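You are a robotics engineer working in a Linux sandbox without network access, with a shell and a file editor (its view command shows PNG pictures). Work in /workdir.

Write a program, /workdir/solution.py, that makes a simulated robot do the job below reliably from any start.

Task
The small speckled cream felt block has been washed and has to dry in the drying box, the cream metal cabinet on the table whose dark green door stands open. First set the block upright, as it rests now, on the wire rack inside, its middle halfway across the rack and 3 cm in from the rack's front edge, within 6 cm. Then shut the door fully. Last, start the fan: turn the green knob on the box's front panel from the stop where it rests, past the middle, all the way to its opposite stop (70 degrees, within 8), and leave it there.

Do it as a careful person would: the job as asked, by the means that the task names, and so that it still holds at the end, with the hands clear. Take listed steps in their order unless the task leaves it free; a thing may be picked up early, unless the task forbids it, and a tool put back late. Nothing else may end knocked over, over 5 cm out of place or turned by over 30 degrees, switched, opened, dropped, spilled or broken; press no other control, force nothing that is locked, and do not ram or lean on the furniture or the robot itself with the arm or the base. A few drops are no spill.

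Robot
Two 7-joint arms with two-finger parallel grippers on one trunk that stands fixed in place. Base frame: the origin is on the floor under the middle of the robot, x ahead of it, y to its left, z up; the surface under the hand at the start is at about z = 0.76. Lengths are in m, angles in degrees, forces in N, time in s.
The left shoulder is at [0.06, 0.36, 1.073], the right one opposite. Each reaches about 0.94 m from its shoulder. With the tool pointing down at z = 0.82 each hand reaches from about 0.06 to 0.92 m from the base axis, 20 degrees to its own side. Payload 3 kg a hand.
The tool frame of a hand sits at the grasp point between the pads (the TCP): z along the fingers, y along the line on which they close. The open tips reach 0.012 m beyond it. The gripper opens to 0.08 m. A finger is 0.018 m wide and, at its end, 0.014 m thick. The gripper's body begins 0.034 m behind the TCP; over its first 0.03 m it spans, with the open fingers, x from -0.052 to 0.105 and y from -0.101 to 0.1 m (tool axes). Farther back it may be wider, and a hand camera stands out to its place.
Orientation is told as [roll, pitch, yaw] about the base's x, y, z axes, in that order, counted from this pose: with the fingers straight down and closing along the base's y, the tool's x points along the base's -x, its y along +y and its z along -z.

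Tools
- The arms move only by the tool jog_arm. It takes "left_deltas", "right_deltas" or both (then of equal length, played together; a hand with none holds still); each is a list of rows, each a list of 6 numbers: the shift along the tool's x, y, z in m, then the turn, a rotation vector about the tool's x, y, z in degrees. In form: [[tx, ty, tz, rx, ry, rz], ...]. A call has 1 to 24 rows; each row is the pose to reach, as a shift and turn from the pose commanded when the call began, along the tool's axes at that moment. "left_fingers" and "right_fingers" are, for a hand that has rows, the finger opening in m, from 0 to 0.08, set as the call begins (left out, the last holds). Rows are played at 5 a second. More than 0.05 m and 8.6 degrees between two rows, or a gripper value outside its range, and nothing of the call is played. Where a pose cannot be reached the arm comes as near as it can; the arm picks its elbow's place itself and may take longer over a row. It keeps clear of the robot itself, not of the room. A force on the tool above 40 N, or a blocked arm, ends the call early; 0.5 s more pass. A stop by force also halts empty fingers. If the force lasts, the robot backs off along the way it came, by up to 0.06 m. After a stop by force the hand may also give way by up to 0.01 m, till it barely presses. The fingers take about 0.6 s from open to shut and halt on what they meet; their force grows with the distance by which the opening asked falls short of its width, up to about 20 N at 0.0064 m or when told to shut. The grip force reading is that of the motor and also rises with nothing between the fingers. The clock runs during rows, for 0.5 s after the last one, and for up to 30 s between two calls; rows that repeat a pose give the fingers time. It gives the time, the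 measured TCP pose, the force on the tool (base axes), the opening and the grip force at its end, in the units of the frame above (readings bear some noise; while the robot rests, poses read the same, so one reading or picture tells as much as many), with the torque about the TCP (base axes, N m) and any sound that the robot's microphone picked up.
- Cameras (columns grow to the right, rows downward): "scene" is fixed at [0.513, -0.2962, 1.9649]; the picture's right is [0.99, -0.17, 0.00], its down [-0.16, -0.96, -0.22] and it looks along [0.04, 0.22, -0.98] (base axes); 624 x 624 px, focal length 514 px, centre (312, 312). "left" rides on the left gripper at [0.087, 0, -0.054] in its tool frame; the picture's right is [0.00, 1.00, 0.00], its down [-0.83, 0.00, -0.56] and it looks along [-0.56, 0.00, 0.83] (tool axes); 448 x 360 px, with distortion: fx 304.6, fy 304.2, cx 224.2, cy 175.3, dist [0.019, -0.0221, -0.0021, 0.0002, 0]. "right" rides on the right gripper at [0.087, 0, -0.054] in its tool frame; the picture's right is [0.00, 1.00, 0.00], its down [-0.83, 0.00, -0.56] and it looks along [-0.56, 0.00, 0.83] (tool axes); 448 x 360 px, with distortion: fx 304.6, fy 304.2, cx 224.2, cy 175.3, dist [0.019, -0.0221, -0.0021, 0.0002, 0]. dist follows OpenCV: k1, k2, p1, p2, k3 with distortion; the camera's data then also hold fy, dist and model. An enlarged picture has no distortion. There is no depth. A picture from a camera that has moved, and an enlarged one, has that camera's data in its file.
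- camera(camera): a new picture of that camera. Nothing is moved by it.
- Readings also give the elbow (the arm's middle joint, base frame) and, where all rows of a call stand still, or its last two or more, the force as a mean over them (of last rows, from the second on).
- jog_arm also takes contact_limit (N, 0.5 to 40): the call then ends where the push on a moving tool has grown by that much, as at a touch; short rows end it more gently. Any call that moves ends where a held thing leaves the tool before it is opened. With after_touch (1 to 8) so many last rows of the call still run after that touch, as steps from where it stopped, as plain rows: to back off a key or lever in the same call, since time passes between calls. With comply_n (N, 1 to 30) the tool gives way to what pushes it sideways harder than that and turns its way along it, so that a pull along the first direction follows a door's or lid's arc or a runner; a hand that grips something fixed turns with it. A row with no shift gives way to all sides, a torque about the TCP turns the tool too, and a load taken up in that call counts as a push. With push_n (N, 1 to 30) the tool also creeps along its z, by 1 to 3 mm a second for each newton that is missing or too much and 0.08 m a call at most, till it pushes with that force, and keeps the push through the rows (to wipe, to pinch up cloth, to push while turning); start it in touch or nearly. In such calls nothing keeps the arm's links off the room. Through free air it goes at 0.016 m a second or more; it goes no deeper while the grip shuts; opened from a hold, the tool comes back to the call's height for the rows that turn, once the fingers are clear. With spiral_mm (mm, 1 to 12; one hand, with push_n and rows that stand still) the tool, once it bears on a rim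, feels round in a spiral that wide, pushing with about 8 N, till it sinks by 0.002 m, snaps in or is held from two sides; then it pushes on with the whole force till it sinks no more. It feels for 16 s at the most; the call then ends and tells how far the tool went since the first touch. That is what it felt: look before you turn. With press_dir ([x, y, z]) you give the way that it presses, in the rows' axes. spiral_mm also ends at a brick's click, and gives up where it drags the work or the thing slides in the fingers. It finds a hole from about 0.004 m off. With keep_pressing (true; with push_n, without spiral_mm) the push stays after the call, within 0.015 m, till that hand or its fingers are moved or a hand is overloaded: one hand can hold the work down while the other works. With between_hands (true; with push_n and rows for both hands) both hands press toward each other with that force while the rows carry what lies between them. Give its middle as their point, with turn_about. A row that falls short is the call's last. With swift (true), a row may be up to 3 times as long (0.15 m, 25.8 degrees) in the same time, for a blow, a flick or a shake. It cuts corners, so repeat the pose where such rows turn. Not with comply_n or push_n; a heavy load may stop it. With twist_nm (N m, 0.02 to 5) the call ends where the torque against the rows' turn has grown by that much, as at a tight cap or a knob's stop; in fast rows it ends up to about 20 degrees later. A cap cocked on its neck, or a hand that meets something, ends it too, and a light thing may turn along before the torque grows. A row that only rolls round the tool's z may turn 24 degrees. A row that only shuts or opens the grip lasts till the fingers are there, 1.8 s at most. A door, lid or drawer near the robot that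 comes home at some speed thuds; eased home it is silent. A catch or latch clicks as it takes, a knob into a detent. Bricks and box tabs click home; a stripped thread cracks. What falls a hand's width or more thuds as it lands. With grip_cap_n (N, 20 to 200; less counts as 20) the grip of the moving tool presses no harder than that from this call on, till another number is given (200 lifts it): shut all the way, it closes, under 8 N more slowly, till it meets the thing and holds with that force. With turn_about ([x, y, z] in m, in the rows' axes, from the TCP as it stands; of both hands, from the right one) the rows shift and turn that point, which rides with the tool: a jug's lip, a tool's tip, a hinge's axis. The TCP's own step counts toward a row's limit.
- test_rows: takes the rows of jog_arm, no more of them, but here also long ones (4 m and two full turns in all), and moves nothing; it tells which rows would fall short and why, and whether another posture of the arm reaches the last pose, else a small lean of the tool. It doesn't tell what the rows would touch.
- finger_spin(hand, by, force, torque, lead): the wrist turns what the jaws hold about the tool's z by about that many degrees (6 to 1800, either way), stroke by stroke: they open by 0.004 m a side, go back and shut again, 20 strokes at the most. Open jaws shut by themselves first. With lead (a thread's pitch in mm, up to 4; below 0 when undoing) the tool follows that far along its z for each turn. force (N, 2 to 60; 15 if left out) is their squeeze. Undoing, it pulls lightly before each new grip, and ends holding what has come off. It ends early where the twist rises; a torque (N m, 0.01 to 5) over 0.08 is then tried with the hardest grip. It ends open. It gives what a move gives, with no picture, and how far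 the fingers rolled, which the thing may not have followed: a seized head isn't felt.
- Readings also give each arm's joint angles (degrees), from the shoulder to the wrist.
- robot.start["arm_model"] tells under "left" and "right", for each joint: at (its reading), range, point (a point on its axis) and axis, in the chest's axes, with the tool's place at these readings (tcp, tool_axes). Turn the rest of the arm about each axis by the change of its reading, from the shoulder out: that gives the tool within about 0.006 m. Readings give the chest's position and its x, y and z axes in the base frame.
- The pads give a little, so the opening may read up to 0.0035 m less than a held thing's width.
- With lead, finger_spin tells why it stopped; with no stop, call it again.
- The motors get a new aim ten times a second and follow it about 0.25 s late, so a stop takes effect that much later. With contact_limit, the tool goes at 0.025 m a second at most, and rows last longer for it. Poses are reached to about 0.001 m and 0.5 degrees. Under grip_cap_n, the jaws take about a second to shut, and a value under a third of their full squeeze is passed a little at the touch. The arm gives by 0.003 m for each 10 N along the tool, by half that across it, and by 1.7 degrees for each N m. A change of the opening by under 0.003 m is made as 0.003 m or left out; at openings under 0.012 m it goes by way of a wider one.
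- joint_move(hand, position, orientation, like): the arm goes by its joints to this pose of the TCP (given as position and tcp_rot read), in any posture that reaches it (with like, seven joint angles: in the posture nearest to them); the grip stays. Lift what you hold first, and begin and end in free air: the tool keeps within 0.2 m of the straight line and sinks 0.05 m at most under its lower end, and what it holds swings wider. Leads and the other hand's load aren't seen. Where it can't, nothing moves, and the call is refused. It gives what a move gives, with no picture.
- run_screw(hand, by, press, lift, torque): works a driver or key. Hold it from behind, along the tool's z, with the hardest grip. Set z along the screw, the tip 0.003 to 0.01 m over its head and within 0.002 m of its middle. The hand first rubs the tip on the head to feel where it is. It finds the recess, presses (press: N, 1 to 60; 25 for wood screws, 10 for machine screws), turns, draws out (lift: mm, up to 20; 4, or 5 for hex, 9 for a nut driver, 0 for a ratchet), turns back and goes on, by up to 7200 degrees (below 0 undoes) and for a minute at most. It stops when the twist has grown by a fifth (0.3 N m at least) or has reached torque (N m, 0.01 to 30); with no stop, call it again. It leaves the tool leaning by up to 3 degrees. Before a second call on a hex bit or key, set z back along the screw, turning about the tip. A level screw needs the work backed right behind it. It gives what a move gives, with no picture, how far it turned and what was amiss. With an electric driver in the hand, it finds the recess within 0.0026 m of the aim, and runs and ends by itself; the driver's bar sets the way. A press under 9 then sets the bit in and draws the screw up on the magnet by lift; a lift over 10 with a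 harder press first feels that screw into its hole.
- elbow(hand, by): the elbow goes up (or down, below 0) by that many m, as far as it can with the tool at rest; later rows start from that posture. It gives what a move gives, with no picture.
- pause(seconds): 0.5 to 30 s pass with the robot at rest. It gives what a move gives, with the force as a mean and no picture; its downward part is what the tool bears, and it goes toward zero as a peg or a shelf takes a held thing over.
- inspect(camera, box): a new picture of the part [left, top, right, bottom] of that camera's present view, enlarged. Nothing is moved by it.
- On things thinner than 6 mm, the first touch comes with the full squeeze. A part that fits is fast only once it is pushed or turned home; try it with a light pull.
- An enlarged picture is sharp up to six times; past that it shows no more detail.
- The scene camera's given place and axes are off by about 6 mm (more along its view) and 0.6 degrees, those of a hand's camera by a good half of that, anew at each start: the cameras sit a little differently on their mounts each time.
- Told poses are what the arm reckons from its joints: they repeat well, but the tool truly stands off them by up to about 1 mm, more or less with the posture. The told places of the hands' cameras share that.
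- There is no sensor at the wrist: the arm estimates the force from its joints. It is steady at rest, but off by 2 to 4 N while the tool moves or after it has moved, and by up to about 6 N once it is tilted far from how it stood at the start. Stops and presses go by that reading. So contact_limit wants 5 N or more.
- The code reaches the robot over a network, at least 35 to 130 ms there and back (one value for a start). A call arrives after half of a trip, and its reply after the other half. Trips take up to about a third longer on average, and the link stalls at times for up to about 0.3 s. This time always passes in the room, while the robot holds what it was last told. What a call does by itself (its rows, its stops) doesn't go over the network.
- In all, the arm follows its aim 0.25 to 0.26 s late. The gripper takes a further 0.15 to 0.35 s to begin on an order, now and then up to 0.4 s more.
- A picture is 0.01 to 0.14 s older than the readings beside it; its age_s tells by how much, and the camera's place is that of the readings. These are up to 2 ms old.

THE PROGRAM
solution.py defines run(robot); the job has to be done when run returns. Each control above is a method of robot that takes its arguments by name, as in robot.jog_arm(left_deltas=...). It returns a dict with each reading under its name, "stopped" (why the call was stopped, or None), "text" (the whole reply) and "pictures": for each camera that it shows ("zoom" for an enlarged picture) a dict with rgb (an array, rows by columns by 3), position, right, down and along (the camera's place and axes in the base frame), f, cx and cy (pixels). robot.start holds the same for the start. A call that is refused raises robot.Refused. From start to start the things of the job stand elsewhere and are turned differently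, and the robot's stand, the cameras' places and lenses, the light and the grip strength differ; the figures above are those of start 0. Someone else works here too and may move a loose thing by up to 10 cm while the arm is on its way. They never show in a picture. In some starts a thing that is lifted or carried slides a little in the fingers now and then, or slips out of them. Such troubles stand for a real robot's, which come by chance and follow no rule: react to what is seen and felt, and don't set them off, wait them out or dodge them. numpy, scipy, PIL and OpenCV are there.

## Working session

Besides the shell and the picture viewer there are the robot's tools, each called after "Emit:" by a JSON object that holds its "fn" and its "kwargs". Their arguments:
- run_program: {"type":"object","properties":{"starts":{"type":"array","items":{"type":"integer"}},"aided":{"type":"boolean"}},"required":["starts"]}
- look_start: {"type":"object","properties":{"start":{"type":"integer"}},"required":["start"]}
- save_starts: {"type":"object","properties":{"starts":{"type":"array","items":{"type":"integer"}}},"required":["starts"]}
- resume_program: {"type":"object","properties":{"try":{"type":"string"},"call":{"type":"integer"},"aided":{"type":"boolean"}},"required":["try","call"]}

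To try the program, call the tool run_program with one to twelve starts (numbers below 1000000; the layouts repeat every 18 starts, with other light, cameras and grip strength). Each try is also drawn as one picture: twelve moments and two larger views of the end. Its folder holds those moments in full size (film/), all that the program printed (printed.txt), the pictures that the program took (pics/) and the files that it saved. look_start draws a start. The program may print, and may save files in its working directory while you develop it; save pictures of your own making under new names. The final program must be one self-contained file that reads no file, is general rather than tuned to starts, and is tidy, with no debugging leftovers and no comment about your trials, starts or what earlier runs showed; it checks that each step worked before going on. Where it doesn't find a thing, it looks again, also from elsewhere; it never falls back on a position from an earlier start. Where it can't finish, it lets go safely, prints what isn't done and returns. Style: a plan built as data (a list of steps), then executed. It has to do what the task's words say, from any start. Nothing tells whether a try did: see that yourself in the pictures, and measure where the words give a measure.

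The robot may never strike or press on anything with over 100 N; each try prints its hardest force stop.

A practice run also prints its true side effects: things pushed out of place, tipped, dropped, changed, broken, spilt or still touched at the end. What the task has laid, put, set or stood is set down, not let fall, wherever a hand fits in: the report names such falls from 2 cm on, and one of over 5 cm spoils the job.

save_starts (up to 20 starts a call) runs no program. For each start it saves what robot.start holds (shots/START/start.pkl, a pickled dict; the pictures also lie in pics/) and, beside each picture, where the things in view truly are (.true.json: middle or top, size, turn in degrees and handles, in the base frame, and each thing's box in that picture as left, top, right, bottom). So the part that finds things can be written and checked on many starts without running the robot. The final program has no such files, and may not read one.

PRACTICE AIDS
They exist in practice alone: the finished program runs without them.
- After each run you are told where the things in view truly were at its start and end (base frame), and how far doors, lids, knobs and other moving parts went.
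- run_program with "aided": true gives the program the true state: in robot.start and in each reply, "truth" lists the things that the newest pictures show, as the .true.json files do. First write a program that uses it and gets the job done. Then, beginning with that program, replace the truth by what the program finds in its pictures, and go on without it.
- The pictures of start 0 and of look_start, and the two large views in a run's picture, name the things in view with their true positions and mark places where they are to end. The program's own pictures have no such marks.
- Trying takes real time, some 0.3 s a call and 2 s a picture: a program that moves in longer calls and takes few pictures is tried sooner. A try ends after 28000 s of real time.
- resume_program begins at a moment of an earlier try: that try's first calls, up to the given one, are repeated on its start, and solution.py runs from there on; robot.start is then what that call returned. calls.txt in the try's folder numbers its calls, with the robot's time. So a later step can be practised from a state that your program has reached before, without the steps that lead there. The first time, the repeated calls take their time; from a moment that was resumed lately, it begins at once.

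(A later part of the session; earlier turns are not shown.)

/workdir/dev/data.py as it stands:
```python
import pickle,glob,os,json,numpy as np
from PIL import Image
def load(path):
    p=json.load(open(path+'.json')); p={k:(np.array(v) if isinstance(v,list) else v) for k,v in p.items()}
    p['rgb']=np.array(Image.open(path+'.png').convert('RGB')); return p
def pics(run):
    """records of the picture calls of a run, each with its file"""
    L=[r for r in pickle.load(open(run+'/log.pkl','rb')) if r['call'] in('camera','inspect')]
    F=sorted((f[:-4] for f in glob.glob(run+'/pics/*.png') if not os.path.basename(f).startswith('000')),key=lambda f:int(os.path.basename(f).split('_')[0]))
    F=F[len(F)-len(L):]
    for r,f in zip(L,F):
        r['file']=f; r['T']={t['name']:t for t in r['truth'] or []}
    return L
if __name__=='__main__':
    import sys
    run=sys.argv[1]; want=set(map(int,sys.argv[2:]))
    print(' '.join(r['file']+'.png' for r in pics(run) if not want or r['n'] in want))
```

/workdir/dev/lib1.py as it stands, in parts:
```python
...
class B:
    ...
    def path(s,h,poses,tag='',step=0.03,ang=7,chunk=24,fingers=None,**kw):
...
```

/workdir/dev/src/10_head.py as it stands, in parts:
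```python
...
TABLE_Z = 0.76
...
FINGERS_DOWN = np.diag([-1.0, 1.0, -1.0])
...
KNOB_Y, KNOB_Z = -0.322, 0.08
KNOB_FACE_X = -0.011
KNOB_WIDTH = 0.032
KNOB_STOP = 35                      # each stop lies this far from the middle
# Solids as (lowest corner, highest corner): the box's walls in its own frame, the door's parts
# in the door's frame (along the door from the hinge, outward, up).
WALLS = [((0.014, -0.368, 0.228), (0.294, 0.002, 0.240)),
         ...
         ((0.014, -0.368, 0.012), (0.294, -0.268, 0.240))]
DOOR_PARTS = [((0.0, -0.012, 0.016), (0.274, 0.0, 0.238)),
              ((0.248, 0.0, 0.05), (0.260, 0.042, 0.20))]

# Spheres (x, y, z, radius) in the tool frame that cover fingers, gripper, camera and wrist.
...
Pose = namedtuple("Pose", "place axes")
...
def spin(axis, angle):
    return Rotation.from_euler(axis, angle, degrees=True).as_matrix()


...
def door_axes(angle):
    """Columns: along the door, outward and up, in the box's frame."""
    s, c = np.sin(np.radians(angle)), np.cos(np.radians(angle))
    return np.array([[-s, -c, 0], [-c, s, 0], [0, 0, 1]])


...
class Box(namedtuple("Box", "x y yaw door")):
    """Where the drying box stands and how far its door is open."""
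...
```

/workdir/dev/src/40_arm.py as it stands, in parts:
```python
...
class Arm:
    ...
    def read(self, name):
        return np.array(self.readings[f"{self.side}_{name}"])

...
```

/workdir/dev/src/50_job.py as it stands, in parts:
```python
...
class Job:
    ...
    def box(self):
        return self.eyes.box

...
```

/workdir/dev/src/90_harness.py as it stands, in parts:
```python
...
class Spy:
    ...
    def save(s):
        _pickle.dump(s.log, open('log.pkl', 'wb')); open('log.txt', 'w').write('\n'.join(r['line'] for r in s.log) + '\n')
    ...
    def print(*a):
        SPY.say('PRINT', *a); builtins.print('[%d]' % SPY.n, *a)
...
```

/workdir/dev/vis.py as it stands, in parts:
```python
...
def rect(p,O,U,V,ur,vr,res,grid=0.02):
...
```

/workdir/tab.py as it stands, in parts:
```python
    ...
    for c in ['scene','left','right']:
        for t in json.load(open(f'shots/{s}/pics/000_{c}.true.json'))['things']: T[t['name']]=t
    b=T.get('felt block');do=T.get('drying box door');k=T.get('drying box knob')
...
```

View /workdir/pics/m2.png

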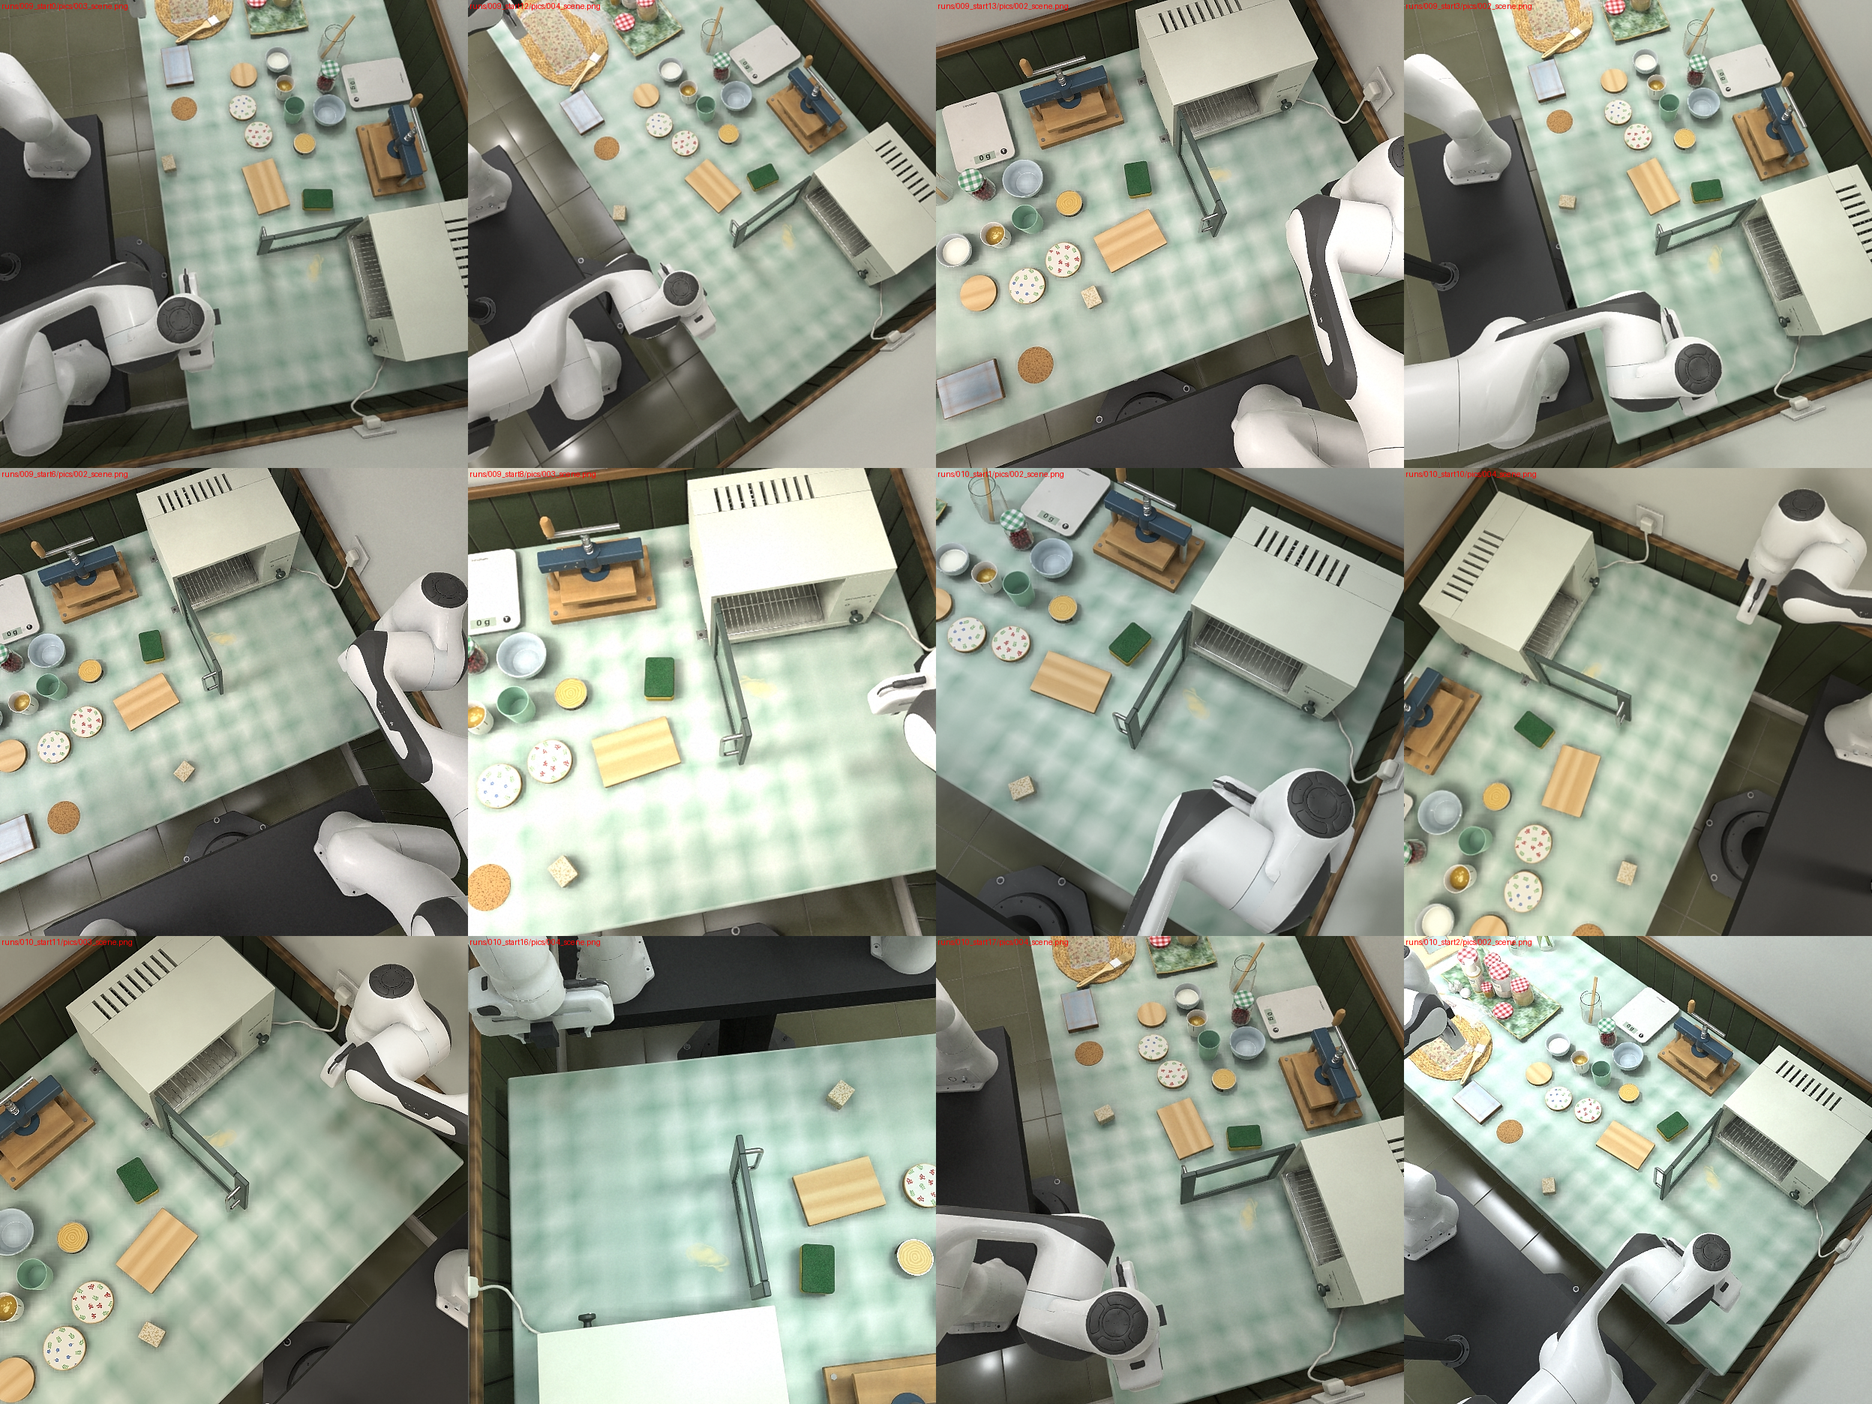

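```bash
cd /workdir; cat runs/010_start11/pics/005_right.json; echo; cat runs/010_start11/pics/009_zoom.json; echo; python3 - <<'E'
import sys,glob,pickle; sys.path.insert(0,'dev')
from data import *
r=pics('runs/010_start11')[5]
for k in ('felt block','drying box rack','drying box door','drying box knob'): print(r['T'][k])
print(r['pose'], r['kw'])
# nominal mount and lens across starts
from scipy.spatial.transform import Rotation
for s in range(18):
    d=pickle.load(open(f'shots/{s}/start.pkl','rb')); p=d['pictures']['right']
    A=Rotation.from_euler('xyz',d['right_tcp_rot'],degrees=True).as_matrix()@np.diag([-1.,1,-1])
    print(s, (np.array(p['position'])-d['right_position'])@A, np.round(np.array(p['along'])@A,3), p['f'],p['cx'],p['cy'],p.get('dist'), p['rgb'].shape, d['pictures']['scene']['rgb'].shape, d['pictures']['scene'].get('dist'))
E
```

```text
{"position": [0.3969, -0.2523, 1.111], "right": [0.0025, 1.0, -0.0], "down": [0.5859, -0.0015, 0.8103], "along": [0.8103, -0.002, -0.5859], "f": 304.6, "cx": 224.2, "cy": 175.3, "fy": 304.2, "dist": [0.019, -0.0221, -0.0021, 0.0002, 0], "model": "radial", "age_s": 0.054}
{"position": [0.3021, 0.1414, 2.2401], "right": [-0.6841, -0.7294, 0.0], "down": [-0.7003, 0.6569, -0.2793], "along": [0.2037, -0.1911, -0.9602], "f": 2571.6, "cx": 828.0, "cy": -309.0, "age_s": 0.023}
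{'name': 'felt block', 'centre': [0.459, 0.252, 0.774], 'size': [0.05, 0.04, 0.028], 'yaw': -161.0, 'tilt': 0, 'foot_top_z': [0.76, 0.788]}
{'name': 'drying box rack', 'top': [0.92, -0.22, 0.802], 'size': [0.23, 0.18], 'yaw': -90.0}
{'name': 'drying box door', 'centre': [0.652, -0.092, 0.887], 'handles': [[0.541, -0.055, 0.887]], 'moves': 'turns', 'axis': [0.0, 0.0, -1.0], 'pivot': [0.796, -0.082, 0.776], 'now': 88.0, 'shut_open': [0.0, 110.0]}
{'name': 'drying box knob', 'centre': [0.794, -0.404, 0.84], 'handles': [[0.79, -0.404, 0.84]], 'moves': 'turns', 'axis': [1.0, 0.0, 0.0], 'pivot': [0.81, -0.404, 0.84], 'now': -35.0, 'shut_open': [-35.0, 35.0]}
{'left': ([0.42, 0.52, 1.17], [0.0, 0.0, -0.1], 0.0801), 'right': ([0.4597, 0.2521, 0.9575], [0.4, -0.1, 18.7], 0.0801)} {'camera': 'right'}
0 [ 0.0864 -0.0007 -0.054 ] [-0.562  0.001  0.827] 304.6 224.2 175.3 [ 0.019  -0.0221 -0.0021  0.0002  0.    ] (360, 448, 3) (624, 624, 3) None
1 [ 0.0871  0.0004 -0.0538] [-0.563 -0.     0.827] 304.6 224.2 175.3 [ 0.019  -0.0221 -0.0021  0.0002  0.    ] (360, 448, 3) (624, 624, 3) None
2 [ 0.0862  0.0003 -0.0539] [-0.562 -0.002  0.827] 304.6 224.2 175.3 [ 0.019  -0.0221 -0.0021  0.0002  0.    ] (360, 448, 3) (624, 624, 3) None
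3 [ 0.08709433 -0.00024816 -0.05364807] [-0.563  0.001  0.827] 304.6 224.2 175.3 [ 0.019  -0.0221 -0.0021  0.0002  0.    ] (360, 448, 3) (624, 624, 3) None
4 [ 0.08629917 -0.00036212 -0.05400159] [-0.563  0.     0.827] 304.6 224.2 175.3 [ 0.019  -0.0221 -0.0021  0.0002  0.    ] (360, 448, 3) (624, 624, 3) None
5 [ 0.08580039  0.00015025 -0.0538    ] [-0.562  0.002  0.827] 304.6 224.2 175.3 [ 0.019  -0.0221 -0.0021  0.0002  0.    ] (360, 448, 3) (624, 624, 3) None
6 [ 0.08699359  0.0005     -0.05354825] [-0.564  0.001  0.826] 304.6 224.2 175.3 [ 0.019  -0.0221 -0.0021  0.0002  0.    ] (360, 448, 3) (624, 624, 3) None
7 [ 0.0865  0.0009 -0.0541] [-0.562  0.     0.827] 304.6 224.2 175.3 [ 0.019  -0.0221 -0.0021  0.0002  0.    ] (360, 448, 3) (624, 624, 3) None
8 [ 0.08669829 -0.00055396 -0.0536    ] [-0.561 -0.     0.828] 304.6 224.2 175.3 [ 0.019  -0.0221 -0.0021  0.0002  0.    ] (360, 448, 3) (624, 624, 3) None
9 [ 0.0862 -0.0004 -0.0538] [-0.563 -0.     0.826] 304.6 224.2 175.3 [ 0.019  -0.0221 -0.0021  0.0002  0.    ] (360, 448, 3) (624, 624, 3) None
10 [ 0.08709342  0.0005     -0.05344807] [-0.562  0.     0.827] 304.6 224.2 175.3 [ 0.019  -0.0221 -0.0021  0.0002  0.    ] (360, 448, 3) (624, 624, 3) None
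11 [ 8.56e-02  1.00e-04 -5.40e-02] [-0.562 -0.002  0.827] 304.6 224.2 175.3 [ 0.019  -0.0221 -0.0021  0.0002  0.    ] (360, 448, 3) (624, 624, 3) None
12 [ 0.0868 -0.0004 -0.0538] [-0.562  0.001  0.827] 304.6 224.2 175.3 [ 0.019  -0.0221 -0.0021  0.0002  0.    ] (360, 448, 3) (624, 624, 3) None
13 [ 0.08599464 -0.0003     -0.05414999] [-0.562 -0.001  0.827] 304.6 224.2 175.3 [ 0.019  -0.0221 -0.0021  0.0002  0.    ] (360, 448, 3) (624, 624, 3) None
14 [ 0.08619412 -0.0003     -0.05384964] [-0.563 -0.001  0.826] 304.6 224.2 175.3 [ 0.019  -0.0221 -0.0021  0.0002  0.    ] (360, 448, 3) (624, 624, 3) None
15 [ 0.08610649  0.         -0.05365037] [-0.561 -0.     0.828] 304.6 224.2 175.3 [ 0.019  -0.0221 -0.0021  0.0002  0.    ] (360, 448, 3) (624, 624, 3) None
16 [ 0.087   0.0006 -0.0537] [-0.562  0.     0.827] 304.6 224.2 175.3 [ 0.019  -0.0221 -0.0021  0.0002  0.    ] (360, 448, 3) (624, 624, 3) None
17 [ 0.08609412 -0.0004     -0.05384982] [-0.563  0.     0.826] 304.6 224.2 175.3 [ 0.019  -0.0221 -0.0021  0.0002  0.    ] (360, 448, 3) (624, 624, 3) None
```

```bash
cd /workdir; cat > dev/feat.py <<'E'
import sys,glob,pickle; sys.path.insert(0,'dev')
from data import *
from vis import proj,rect
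import cv2
runs=sorted(glob.glob('runs/009_start*')+glob.glob('runs/010_start*'))+['runs/008_start4']
rows=[]
for run in runs:
    P=pics(run); row=[]
    sel=[[r for r in P if r['tag'].startswith('find_block') and r['call']=='camera'][0],
         [r for r in P if r['call']=='inspect'][0],
         [r for r in P if 'take_from_above' in r['tag']][0],
         [r for r in P if 'look_leaning' in r['tag']][0],
         [r for r in P if 'look_leaning' in r['tag']][-1]]
    for r in sel:
        p=load(r['file']); b=r['T'].get('felt block')
        if b is None: row.append(np.zeros((120,240,3),np.uint8)); continue
        c=np.array(b['centre'])+[0,0,0.014]
        im=rect(p,c,[1,0,0],[0,1,0],(-.06,.06),(-.06,.06),0.001,0)[:120,:120]
        f=np.log(im.astype(np.float32)+8); w=cv2.GaussianBlur(f[...,0]-f[...,2],(0,0),0.6)
        W=cv2.applyColorMap(np.clip((w+0.2)/0.9*255,0,255).astype(np.uint8),cv2.COLORMAP_TURBO)[...,::-1]
        row.append(np.hstack([im,W]))
    rows.append(np.hstack(row))
Image.fromarray(np.vstack(rows)).save('pics/m3.png')
E
python3 dev/feat.py
```

```text
Traceback (most recent call last):
  File "/workdir/dev/feat.py", line 12, in <module>
    [r for r in P if 'look_leaning' in r['tag']][0],
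    ~~~~~~~~~~~~~~~~~~~~~~~~~~~~~~~~~~~~~~~~~~~~^^^
IndexError: list index out of range
```

View /workdir/pics/m3.png

```text
The path /workdir/pics/m3.png does not exist. Please provide a valid path.
```

```bash
cd /workdir; sed -i "s/+\['runs\/008_start4'\]//" dev/feat.py; python3 dev/feat.py
```

```text
(no output)
```

View /workdir/pics/m3.png

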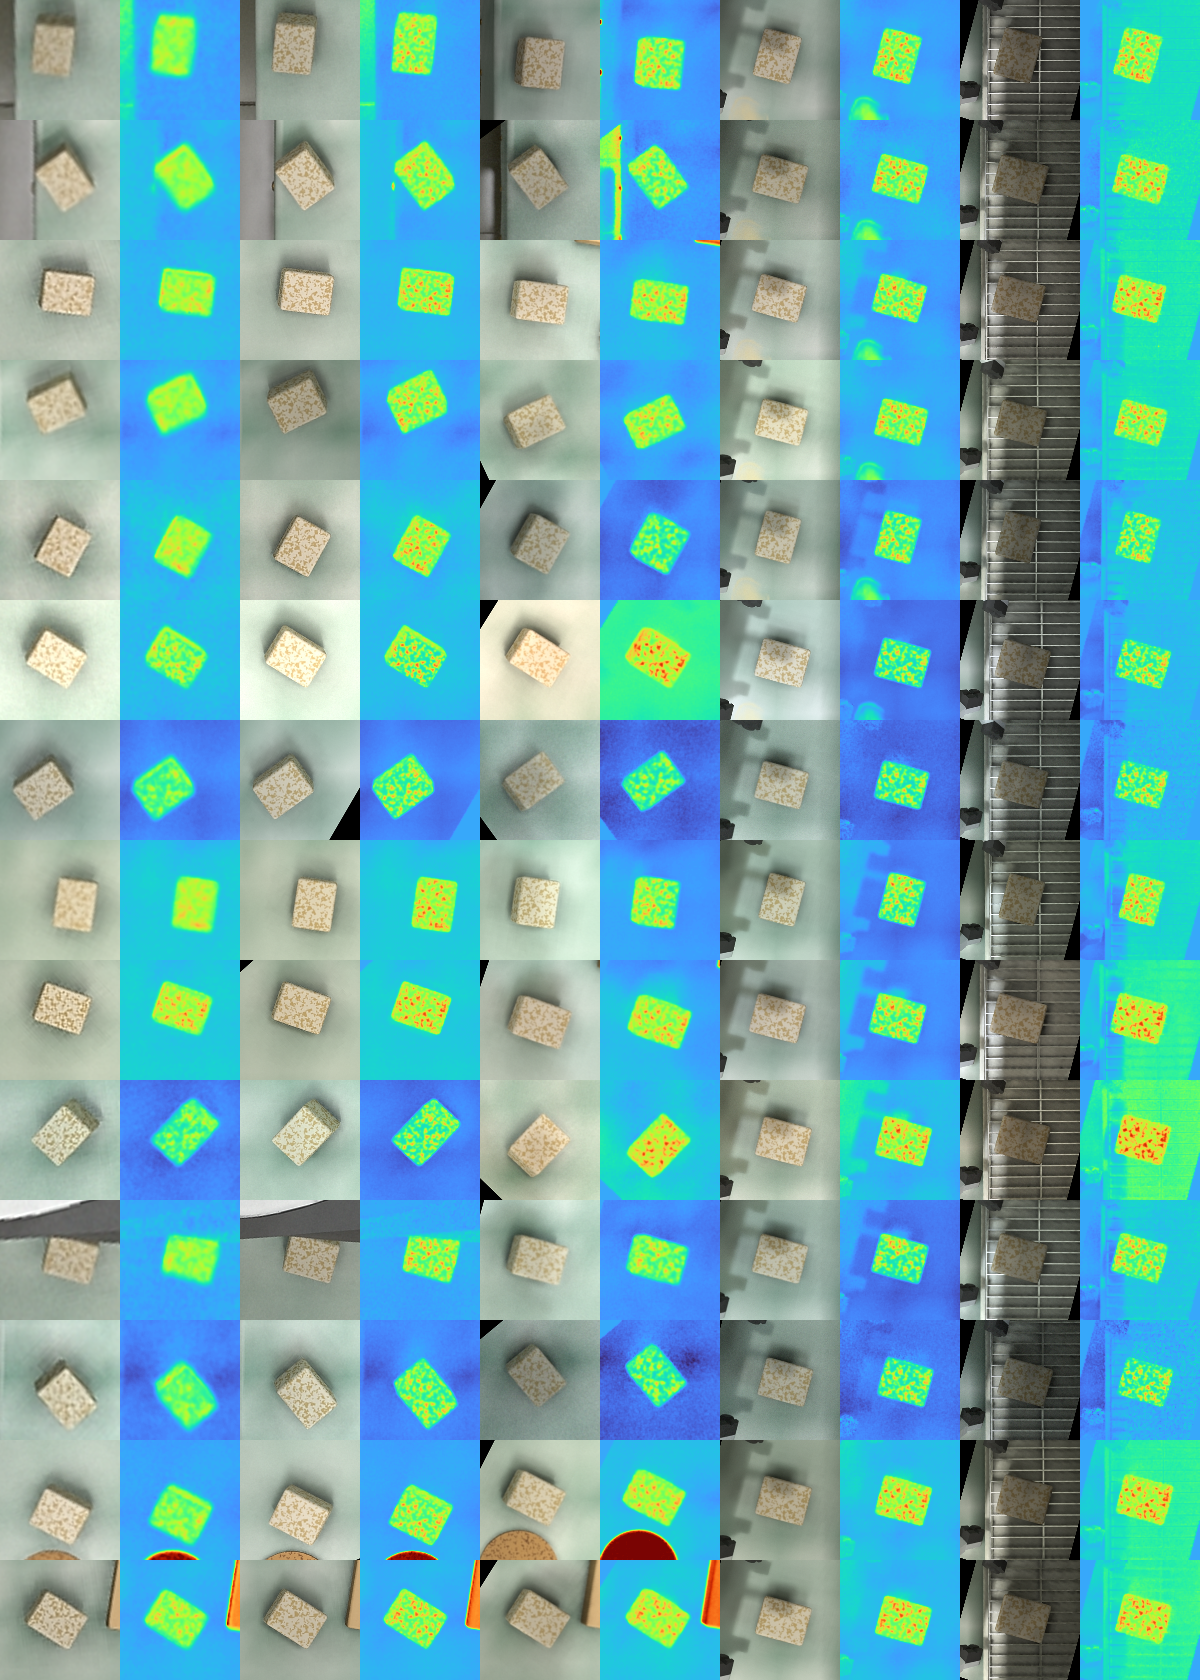

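```bash
cd /workdir; cat > dev/src/20_view.py <<'E'
# ----------------------------------------------------------------------------------- pictures

class View:
    """A picture, as maps of lightness and warmth, and the camera that took it."""

    def __init__(self, picture, tool=None):
        self.tool = tool
        self.place = np.array(picture["position"], float)
        self.axes = np.array([picture[name] for name in ("right", "down", "along")], float).T
        self.focus = np.array([picture["f"], picture.get("fy") or picture["f"]])
        self.centre = np.array([picture["cx"], picture["cy"]])
        self.lens = np.zeros(5) if picture.get("dist") is None else picture["dist"]
        self.mount = np.zeros(6)
        logs = np.log(np.asarray(picture["rgb"], np.float32) + 8)
        self.light = logs.mean(axis=2)
        self.warmth = logs[..., 0] - logs[..., 2]

    def pixels(self, points):
        """Where points appear, allowing for the shift and turn of the camera on its mount."""
        local = (points - self.place) @ self.axes - self.mount[:3]
        local = local @ Rotation.from_rotvec(self.mount[3:], degrees=True).as_matrix()
        x, y = np.moveaxis(np.clip(local[..., :2] / np.maximum(local[..., 2:], 1e-6), -1.2, 1.2), -1, 0)
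        k1, k2, p1, p2, k3 = self.lens
        r = x * x + y * y
        gain = 1 + r * (k1 + r * (k2 + r * k3)) + 2 * (p1 * y + p2 * x)
        return self.centre + self.focus * np.stack([x * gain + p2 * r, y * gain + p1 * r], axis=-1)

    def fingers_hide(self, points):
        if self.tool is None:
            return np.zeros(points.shape[:-1], bool)
        place, axes = self.tool
        return hidden((points - place) @ axes, (self.place - place) @ axes, FINGERS)


def sample(image, pixels):
    """The image's values at a 2-D array of pixels, NaN outside it."""
    return cv2.remap(image, pixels.astype(np.float32), None, cv2.INTER_LINEAR, borderValue=np.nan)


def level_grid(low, high, z, cell):
    """Points on a level plane; rows run along y and columns along x."""
    x, y = np.meshgrid(np.arange(low[0], high[0], cell), np.arange(low[1], high[1], cell))
    return np.stack([x, y, np.full_like(x, z)], axis=-1)


def disc(across):
    return cv2.getStructuringElement(cv2.MORPH_ELLIPSE, (int(across) | 1,) * 2)


def hidden(points, eye, solids):
    """Whether a solid lies on the line from the eye to each point."""
    rays = points - eye + 1e-9
    result = np.zeros(points.shape[:-1], bool)
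    for low, high in solids:
        a, b = (low - eye) / rays, (high - eye) / rays
        enter, leave = np.minimum(a, b).max(axis=-1), np.maximum(a, b).min(axis=-1)
        result |= (enter < np.minimum(leave, 0.98)) & (leave > 0)
    return result


E
python3 - <<'E'
import re
p='/workdir/dev/src/10_head.py'; s=open(p).read()
s=s.replace('''DOOR_PARTS = [((0.0, -0.012, 0.016), (0.274, 0.0, 0.238)),
              ((0.248, 0.0, 0.05), (0.260, 0.042, 0.20))]
''','''BODY = ((0.014, -0.368, 0.012), (0.294, 0.002, 0.240))
DOOR_BARS = [((0.0, -0.012, 0.016), (0.274, 0.0, 0.040)),
             ((0.0, -0.012, 0.214), (0.274, 0.0, 0.238)),
             ((0.0, -0.012, 0.016), (0.024, 0.0, 0.238)),
             ((0.238, -0.012, 0.016), (0.274, 0.0, 0.238))]
HANDLE = ((0.248, 0.0, 0.05), (0.260, 0.042, 0.20))
DOOR_PARTS = [((0.0, -0.012, 0.016), (0.274, 0.0, 0.238)), HANDLE]
FINGERS = [((-0.013, 0.037, -0.04), (0.013, 0.072, 0.014)),
           ((-0.013, -0.072, -0.04), (0.013, -0.037, 0.014))]
''').replace("# in the door's frame (along the door from the hinge, outward, up).","# in the door's frame (along the door from the hinge, outward, up), open fingers in the tool frame.")
open(p,'w').write(s)
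E
cat > dev/src/25_box.py <<'E'
# ------------------------------------------------------------------------ finding the cabinet

SEARCH_LOW, SEARCH_HIGH = np.array([0.1, -1.1]), np.array([1.55, 0.9])

# Points on the outline of a solid: their places, steps along the edge, steps to its darker side,
# and whether they turn with the door.
Outline = namedtuple("Outline", "points along darkward on_door")
Match = namedtuple("Match", "view points on_door pixels normals")


def spot_cabinet(view):
    """The rough place of the box: a frame of dark bars hinged beside a light, even top."""
    cell, reach = 0.005, 100
    layers = {}
    for z in (0.028, 0.08, 0.13, 0.18, 0.226, 0.24):
        light = sample(view.light, view.pixels(level_grid(SEARCH_LOW, SEARCH_HIGH, TABLE_Z + z, cell)))
        seen = np.isfinite(light)
        light[~seen] = np.median(light[seen])
        dark = np.clip(cv2.morphologyEx(light, cv2.MORPH_BLACKHAT, disc(11)) / 0.6, 0, 1)
        layers[z] = cv2.GaussianBlur(dark * seen, (0, 0), 1)
    rough = cv2.morphologyEx(light, cv2.MORPH_GRADIENT, disc(5))
    layers["top"] = np.where(seen, (rough < 0.05) & (light > np.median(light) - 0.1), 0.5).astype(np.float32)

    def mean_at(layer, offsets):
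        rows, columns = layers[layer].shape
        shifts = reach + np.round(np.asarray(offsets)[:, :2] / cell).astype(int)
        return np.mean([layers[layer][j:j + rows - 2 * reach, i:i + columns - 2 * reach] for i, j in shifts], axis=0)

    def door_score(angle):
        def dark(z, alongs):
            return mean_at(z, [door_axes(angle) @ (along, -0.006, 0) for along in alongs])
        rails = sum(dark(z, np.linspace(0.01, 0.265, 18)) for z in (0.028, 0.226))
        stiles = sum(dark(z, (0.012, 0.256)) for z in (0.08, 0.13, 0.18)) / 3
        return rails + stiles - dark(0.226, (0.29, 0.30)) / 2

    top = np.array(list(product((0.04, 0.08, 0.12, 0.16), np.linspace(-0.34, -0.025, 8), [0])))
    doors = {angle: door_score(angle) for angle in range(20, 150, 2)}
    best_score, best = 0, None
    for yaw in range(-30, 31, 2):
        turn = spin("z", yaw).T
        body = mean_at("top", top @ turn) + mean_at(0.08, [(-0.005, KNOB_Y, 0)] @ turn) / 2
        for door in range(50, 112, 2):
            score = body + doors[door - yaw]
            if score.max() > best_score:
                j, i = np.unravel_index(score.argmax(), score.shape)
                best_score, best = score.max(), Box(*(SEARCH_LOW + cell * (reach + np.array([i, j]))), yaw, door)
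    return best_score, best


def cuboid_outline(solid, eye, darkward, spacing):
    """Rows of an Outline for the edges that bound a solid; darkward is 1 if it is dark, else -1."""
    low, high = np.array(solid)
    rows = []
    for axis, sides in product(range(3), product((-1, 1), repeat=2)):
        along = np.eye(3)[axis]
        outward = np.insert(sides, axis, 0)
        corner = np.where(outward > 0, high, low)
        if np.sum((eye - corner) * outward > 0) == 1:
            for t in np.arange(spacing / 2, (high - low)[axis] - 0.004, spacing):
                rows.append((corner + t * along, along, -darkward * outward))
    return rows


def knob_outline(eye):
    rows = []
    for angle in range(0, 360, 10):
        _, along, outward = spin("x", angle).T
        point = (KNOB_FACE_X, KNOB_Y, KNOB_Z) + KNOB_WIDTH / 2 * outward
        if (eye - point) @ outward > 0:
            point[0] += KNOB_DEPTH
        rows.append((point, along, -outward))
    return rows


def on_box(box, points, on_door):
    """Base-frame places of points given in the box's frame or, if on_door, in the door's."""
    return box.point(np.where(on_door[:, None], points @ door_axes(box.door).T, points))


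def visible_outline(view, box):
    eye, door = box.local(view.place), door_axes(box.door)
    fixed = cuboid_outline(BODY, eye, -1, 0.01) + knob_outline(eye)
    turning = [row for bar in DOOR_BARS for row in cuboid_outline(bar, eye @ door, 1, 0.01)]
    on_door = np.arange(len(fixed + turning)) >= len(fixed)
    points, along, darkward = np.array(fixed + turning).transpose(1, 0, 2)
    beside = on_box(box, points - 0.002 * darkward * np.where(on_door, 1, -1)[:, None], on_door)
    local = box.local(beside)
    free = ~(hidden(local @ door, eye @ door, DOOR_BARS + [HANDLE]) | hidden(local, eye, [BODY])
             | view.fingers_hide(beside))
    return Outline(points[free], along[free], darkward[free], on_door[free])


def match_outline(view, box, reach):
    """For points of the box's outline, the sharpest edge of the right sense within reach (m)."""
    points, along, darkward, on_door = visible_outline(view, box)
    places = on_box(box, points, on_door)
    pixels = view.pixels(places)
    tangents, aside = (view.pixels(on_box(box, points + 0.001 * step, on_door)) - pixels for step in (along, darkward))
    normals = tangents[:, ::-1] * (1, -1) / (np.linalg.norm(tangents, axis=1, keepdims=True) + 1e-9)
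    normals *= np.sign(np.sum(normals * aside, axis=1, keepdims=True))
    limits = 2 + reach * view.focus[0] / np.linalg.norm(places - view.place, axis=1)
    steps = np.arange(-np.ceil(limits.max()) - 1, limits.max() + 1.5, 0.5)
    profiles = sample(cv2.GaussianBlur(view.light, (0, 0), 0.8), pixels[:, None] + steps[:, None] * normals[:, None])
    drops = np.nan_to_num(profiles[:, :-4] - profiles[:, 4:]) * np.maximum(0, 1 - (steps[2:-2] / limits[:, None]) ** 4)
    found = drops.max(axis=1) > 0.08
    pixels = pixels + steps[2:-2][drops.argmax(axis=1), None] * normals
    return Match(view, points[found], on_door[found], pixels[found], normals[found])


def misses(match, box):
    """How far, in pixels, the matched edges lie from the box's outline."""
    pixels = match.view.pixels(on_box(box, match.points, match.on_door))
    return np.sum((match.pixels - pixels) * match.normals, axis=1)


E
sed -i 's/^KNOB_WIDTH = 0.032/KNOB_WIDTH, KNOB_DEPTH = 0.032, 0.014/' dev/src/10_head.py
cat > dev/lab.py <<'E'
import sys,glob,pickle,time; sys.path.insert(0,'/workdir/dev')
from data import pics, load
from PIL import Image
import os
src=''.join(open('/workdir/dev/src/'+f).read() for f in ('10_head.py','20_view.py','25_box.py','27_block.py','30_eyes.py') if os.path.exists('/workdir/dev/src/'+f))
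exec(compile(src,'src','exec'))
RUNS=sorted(glob.glob('/workdir/runs/009_start*')+glob.glob('/workdir/runs/010_start*'),key=lambda s:int(s.split('start')[1]))
def view_of(r):
    p=load(r['file']); cam=r['kw']['camera']; tool=None
    if cam!='scene':
        pos,rot,op=r['pose'][cam]; tool=Pose(np.array(pos),spin('xyz',rot)@FINGERS_DOWN)
    v=View(p,tool); v.rgb=p['rgb']; v.cam=cam; return v
def true_box(r,last=None):
    d=r['T'].get('drying box door')
    return Box(d['pivot'][0],d['pivot'][1],0.,d['now']) if d else last
E
cat > dev/v1.py <<'E'
from lab import *
for run in RUNS:
    r=pics(run)[0]; t=time.time(); s,b=spot_cabinet(view_of(r)); T=true_box(r)
    print(run[-11:], '%.2f'%s, np.round(np.subtract(b,T),3), '%.1fs'%(time.time()-t))
import json
for s in range(18):
    f=f'/workdir/shots/{s}/pics/000_scene'; T=json.load(open(f+'.true.json')); T=T if isinstance(T,list) else T.get('things',T)
    d=[t for t in T if t['name']=='drying box door'][0]
    sc,b=spot_cabinet(View(load(f))); print(s,'%.2f'%sc,np.round(np.subtract(b,(*d['pivot'][:2],0,88)),3))
E
cd dev; python3 v1.py
```

```text
/009_start0 3.89 [-0.016 -0.013  2.     2.   ] 0.4s
/010_start1 3.83 [-0.021  0.012  2.     2.   ] 0.3s
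/010_start2 3.93 [0.009 0.017 2.    2.   ] 0.3s
/009_start3 3.92 [-0.011 -0.023  0.     2.   ] 0.3s
/009_start6 3.41 [-0.001  0.002  0.     0.   ] 0.3s
/010_start7 3.52 [0.004 0.017 0.    0.   ] 0.3s
/009_start8 3.26 [-0.006 -0.003  2.     2.   ] 0.3s
/010_start9 3.51 [-1.6e-02  2.0e-03  4.0e+00  4.0e+00] 0.3s
010_start10 3.88 [0.009 0.007 2.    2.   ] 0.3s
010_start11 3.78 [-0.006 -0.008  2.     2.   ] 0.4s
009_start12 3.76 [-1.e-03  2.e-03  4.e+00  4.e+00] 0.3s
009_start13 3.69 [-0.001 -0.008  0.     0.   ] 0.3s
010_start16 3.46 [-0.011 -0.008  2.     4.   ] 0.3s
010_start17 4.06 [ 0.009 -0.003  2.     2.   ] 0.4s
0 3.87 [-0.011 -0.013  0.     0.   ]
1 3.83 [-0.021  0.012  2.     2.   ]
2 3.93 [0.009 0.017 2.    2.   ]
3 3.94 [-0.011 -0.023  0.     2.   ]
4 3.68 [-0.001 -0.008  0.     0.   ]
5 4.07 [-0.016 -0.003  0.     2.   ]
6 3.43 [-0.001  0.002  0.     0.   ]
7 3.55 [0.004 0.017 0.    0.   ]
8 3.36 [-0.006 -0.003  2.     2.   ]
9 3.53 [-1.6e-02  2.0e-03  4.0e+00  4.0e+00]
10 3.87 [0.009 0.007 2.    2.   ]
11 3.80 [-0.006 -0.008  2.     2.   ]
12 3.76 [-1.e-03  2.e-03  4.e+00  4.e+00]
13 3.79 [-0.001 -0.008  0.     0.   ]
14 3.34 [ 0.014 -0.003  0.     0.   ]
15 3.61 [9.e-03 2.e-03 4.e+00 4.e+00]
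16 3.48 [-0.006 -0.008  0.     2.   ]
17 4.06 [ 0.009 -0.003  2.     2.   ]
```

```bash
cd /workdir; cat >> dev/src/25_box.py <<'E'
class Survey:
    """The box's place and the camera's mounting error, fitted to all views of the box so far."""

    def __init__(self, box):
        self.box, self.mount = box, np.zeros(6)
        self.earlier = []

    def adjust(self, matches):
        def misfit(values):
            box, mount = Box(*values[:4]), values[4:]
            groups = [(match, box) for match in matches]
            groups += [(match, box._replace(door=door)) for match, door in self.earlier]
            for match, _ in groups:
                match.view.mount = mount
            pixels = np.concatenate([misses(*group) for group in groups])
            return np.r_[np.sign(pixels) * np.sqrt(np.log1p(pixels ** 2)) / 3, mount / MOUNT_ERROR]

        fit = least_squares(misfit, np.r_[self.box, self.mount], x_scale=np.r_[0.003, 0.003, 0.5, 0.5, MOUNT_ERROR])
        misfit(fit.x)
        self.box, self.mount = Box(*fit.x[:4]), fit.x[4:]

    def add(self, views, reaches):
        for view in views:
            view.mount = self.mount
        for reach in reaches:
            matches = [match_outline(view, self.box, reach) for view in views]
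            self.adjust(matches)
        self.earlier += [(match, self.box.door) for match in matches]
        return matches


E
sed -i 's/^SEARCH_LOW, SEARCH_HIGH = .*/&\nMOUNT_ERROR = np.array([0.003] * 3 + [0.35] * 3)/' dev/src/25_box.py
cat >> dev/lab.py <<'E'
def draw(view,box,match=None,k=2):
    im=cv2.resize(view.rgb,None,fx=k,fy=k,interpolation=cv2.INTER_CUBIC)
    o=visible_outline(view,box)
    for p in view.pixels(on_box(box,o.points,o.on_door)): cv2.circle(im,tuple(np.round((p+.5)*k-.5).astype(int)),1,(255,0,0),-1)
    if match is not None:
        for p,m in zip(match.pixels,misses(match,box)): cv2.circle(im,tuple(np.round((p+.5)*k-.5).astype(int)),1,(0,255,0) if abs(m)<1 else (0,0,255),-1)
    return im
def box_views(run):
    P=pics(run)
    return dict(first=[r for r in P if r['tag'].startswith('view_from') and 'find_box' in r['tag']],
        door=[r for r in P if r['tag'].startswith('view_from') and 'shut_door' in r['tag']][:1],
        shut=[r for r in P if r['tag'].startswith('shut_door')][:1], face=[r for r in P if r['tag'].startswith('face_knob')][:1],
        knob=[r for r in P if r['tag'].startswith('read_knob')], scene=P[:1])
E
cat > dev/v2.py <<'E'
from lab import *
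np.set_printoptions(suppress=True,linewidth=200)
for run in RUNS:
    B=box_views(run); t=time.time(); _,b=spot_cabinet(view_of(B['scene'][0])); T=true_box(B['scene'][0])
    S=Survey(b); out=[]; ims=[]
    for key,reaches in (('first',(0.03,0.02,0.012,0.006,0.003)),('door',(0.012,0.006,0.003)),('shut',(0.012,0.006,0.003)),('face',(0.008,0.004,0.002)),('knob',(0.004,0.002))):
        rs=B[key][:2 if key=='first' else 1]; vs=[view_of(r) for r in rs]
        if key=='shut': S.box=S.box._replace(door=0)
        M=S.add(vs,reaches); T=true_box(rs[0],T)
        e=np.subtract(S.box,T)*(1000,1000,1,1); kn=(S.box.point((KNOB_FACE_X,KNOB_Y,0))-T.point((KNOB_FACE_X,KNOB_Y,0)))*1000
        out.append('%5.1f %5.1f %4.1f %4.1f'%tuple(e)); ims+=[draw(v,S.box,m) for v,m in zip(vs,M)]
    print(run[-3:],' | '.join(out),'knob',kn[:2].round(1),(S.mount*([1000]*3+[1]*3)).round(1),'%.1fs'%(time.time()-t))
    Image.fromarray(np.vstack([np.hstack(ims[:2]),np.hstack([ims[3],ims[4]])])).save('/workdir/pics/fit_%s.png'%run.split('start')[1])
E
cd dev; python3 v2.py
```

```text
rt0   2.6   5.0  0.1  0.1 |   2.2   5.0  0.1 -0.2 |   1.4   2.8 -0.0 -1.9 |   3.1  -0.6 -0.1  1.2 |   3.1  -0.6 -0.1  1.2 knob [ 2.5 -0.6] [-2.8 -4.2  0.3 -0.3 -0.3  0.2] 2.4s
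rt1   3.1  -2.8 -0.0  0.5 |   3.0  -1.9 -0.0  0.4 |   2.2  -1.8  0.1 -3.0 |   1.4   0.1  0.1 -2264196681734.1 |   1.6   0.1  0.1 -21777052391241.4 knob [2.2 0.1] [ 3.   2.6 -2.  -0.2  0.3 -0.2] 2.8s
rt2   1.6   2.2  0.0 -0.6 |   1.0   2.7  0.1 -0.5 |   2.7   1.8 -0.2 -2.0 |   3.7   0.8 -0.2  1.2 |   3.5   0.8 -0.1  1.3 knob [2.8 0.9] [-0.6  4.3 -0.7 -0.1 -0.1  0.1] 2.3s
rt3   0.5   0.4  0.1  0.4 |   0.4   2.1 -0.0 -0.3 |  -0.2   2.2  0.0 -2.4 |   0.9   0.8 -0.0 -0.3 |   0.9   0.8 -0.0  0.8 knob [0.8 0.8] [ 0.2  2.7 -4.1  0.   0.1 -0.1] 4.1s
rt6   3.3   3.4 -0.3 -0.3 |   2.7   3.9 -0.2 -0.3 |   1.5   2.8 -0.2 -2.6 |   3.7   0.5 -0.3 1226249.8 |   3.8   0.4 -0.3 25848119937.8 knob [2.3 0.4] [-3.1 -2.5 -4.1  0.  -0.   0.3] 2.1s
rt7   0.2   1.2  0.1  0.4 |   1.0   0.9 -0.0 -0.0 |   1.8   2.3 -0.0 -2.9 |   4.0  -0.6 -0.1 20854855911.3 |   4.0  -0.5 -0.1 -31282283867.0 knob [ 3.6 -0.5] [-0.3  3.7  2.6 -0.3 -0.  -0.1] 3.0s
rt8   3.3  -1.9 -0.2 -0.1 |   3.2  -1.2 -0.2 -0.4 |   2.1  -1.5 -0.2 -2.0 |   2.5  -0.7 -0.1  1.3 |   2.8  -0.8 -0.1  1.2 knob [ 2.  -0.8] [ 2.7  3.1  0.7 -0.3  0.2 -0.1] 2.5s
rt9   0.6  -2.2 -0.1 -0.4 |  -0.0  -0.3 -0.0 -0.6 |   1.2  -0.3 -0.0 -2.4 |   1.3  -0.3 -0.0  1.2 |   1.3  -0.3  0.0  0.7 knob [ 1.5 -0.3] [-0.6  1.3 -0.8  0.4  0.   0.1] 3.5s
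t10   2.8   0.5 -0.5 -0.4 |   2.1   1.1 -0.4 -0.5 |   2.0   1.2 -0.4 -2.0 |   3.2   0.3 -0.4 10.9 |   3.3   0.3 -0.4 11.1 knob [1.  0.4] [-1.6  2.4 -4.9 -0.1 -0.2 -0.1] 2.2s
t11   1.7   2.0  0.4  0.7 |   2.0   2.7  0.3  0.2 |   1.3   3.1  0.4 -3.1 |   1.5  -0.8  0.3 -856742177900.0 |   1.2  -0.8  0.3 14639759755600.7 knob [ 2.7 -0.9] [-2.9 -3.1  3.5  0.2  0.2  0.1] 3.4s
t12   1.0   1.8 -0.0 -0.2 |   0.6   2.1  0.0 -0.4 |   0.6   1.0 -0.1 -2.2 |   2.8  -0.4 -0.1  1.3 |   2.7  -0.4 -0.1  1.2 knob [ 2.2 -0.4] [-0.9  0.5  1.6 -0.   0.   0.2] 3.0s
t13   3.0   2.9 -0.0 -0.2 |   2.6   3.2 -0.0 -0.2 |   1.1   3.2  0.1 -2.1 |   2.6   1.0 -0.0  1.0 |   2.7   0.9 -0.0  0.9 knob [2.5 0.9] [-1.9 -2.1 -2.3  0.1 -0.2  0. ] 2.5s
t16   2.0  -0.5 -0.1 -0.4 |   1.5   0.9 -0.0 -0.4 |   2.7   0.2 -0.2 -2.3 |   2.6   0.5 -0.2 -1409208930.9 |   2.6   0.4 -0.1 814698913155.3 knob [1.8 0.5] [-0.2  2.6  1.3  0.1 -0.2 -0.3] 2.0s
t17   1.3   5.1 -0.1  0.0 |   0.4   5.3 -0.0 -0.6 |   1.0   3.7 -0.2 -2.1 |   3.7  -0.6 -0.3  1.3 |   3.7  -0.7 -0.3  1.2 knob [ 2.2 -0.6] [-1.6 -0.8  2.  -0.2  0.   0.4] 3.4s
```

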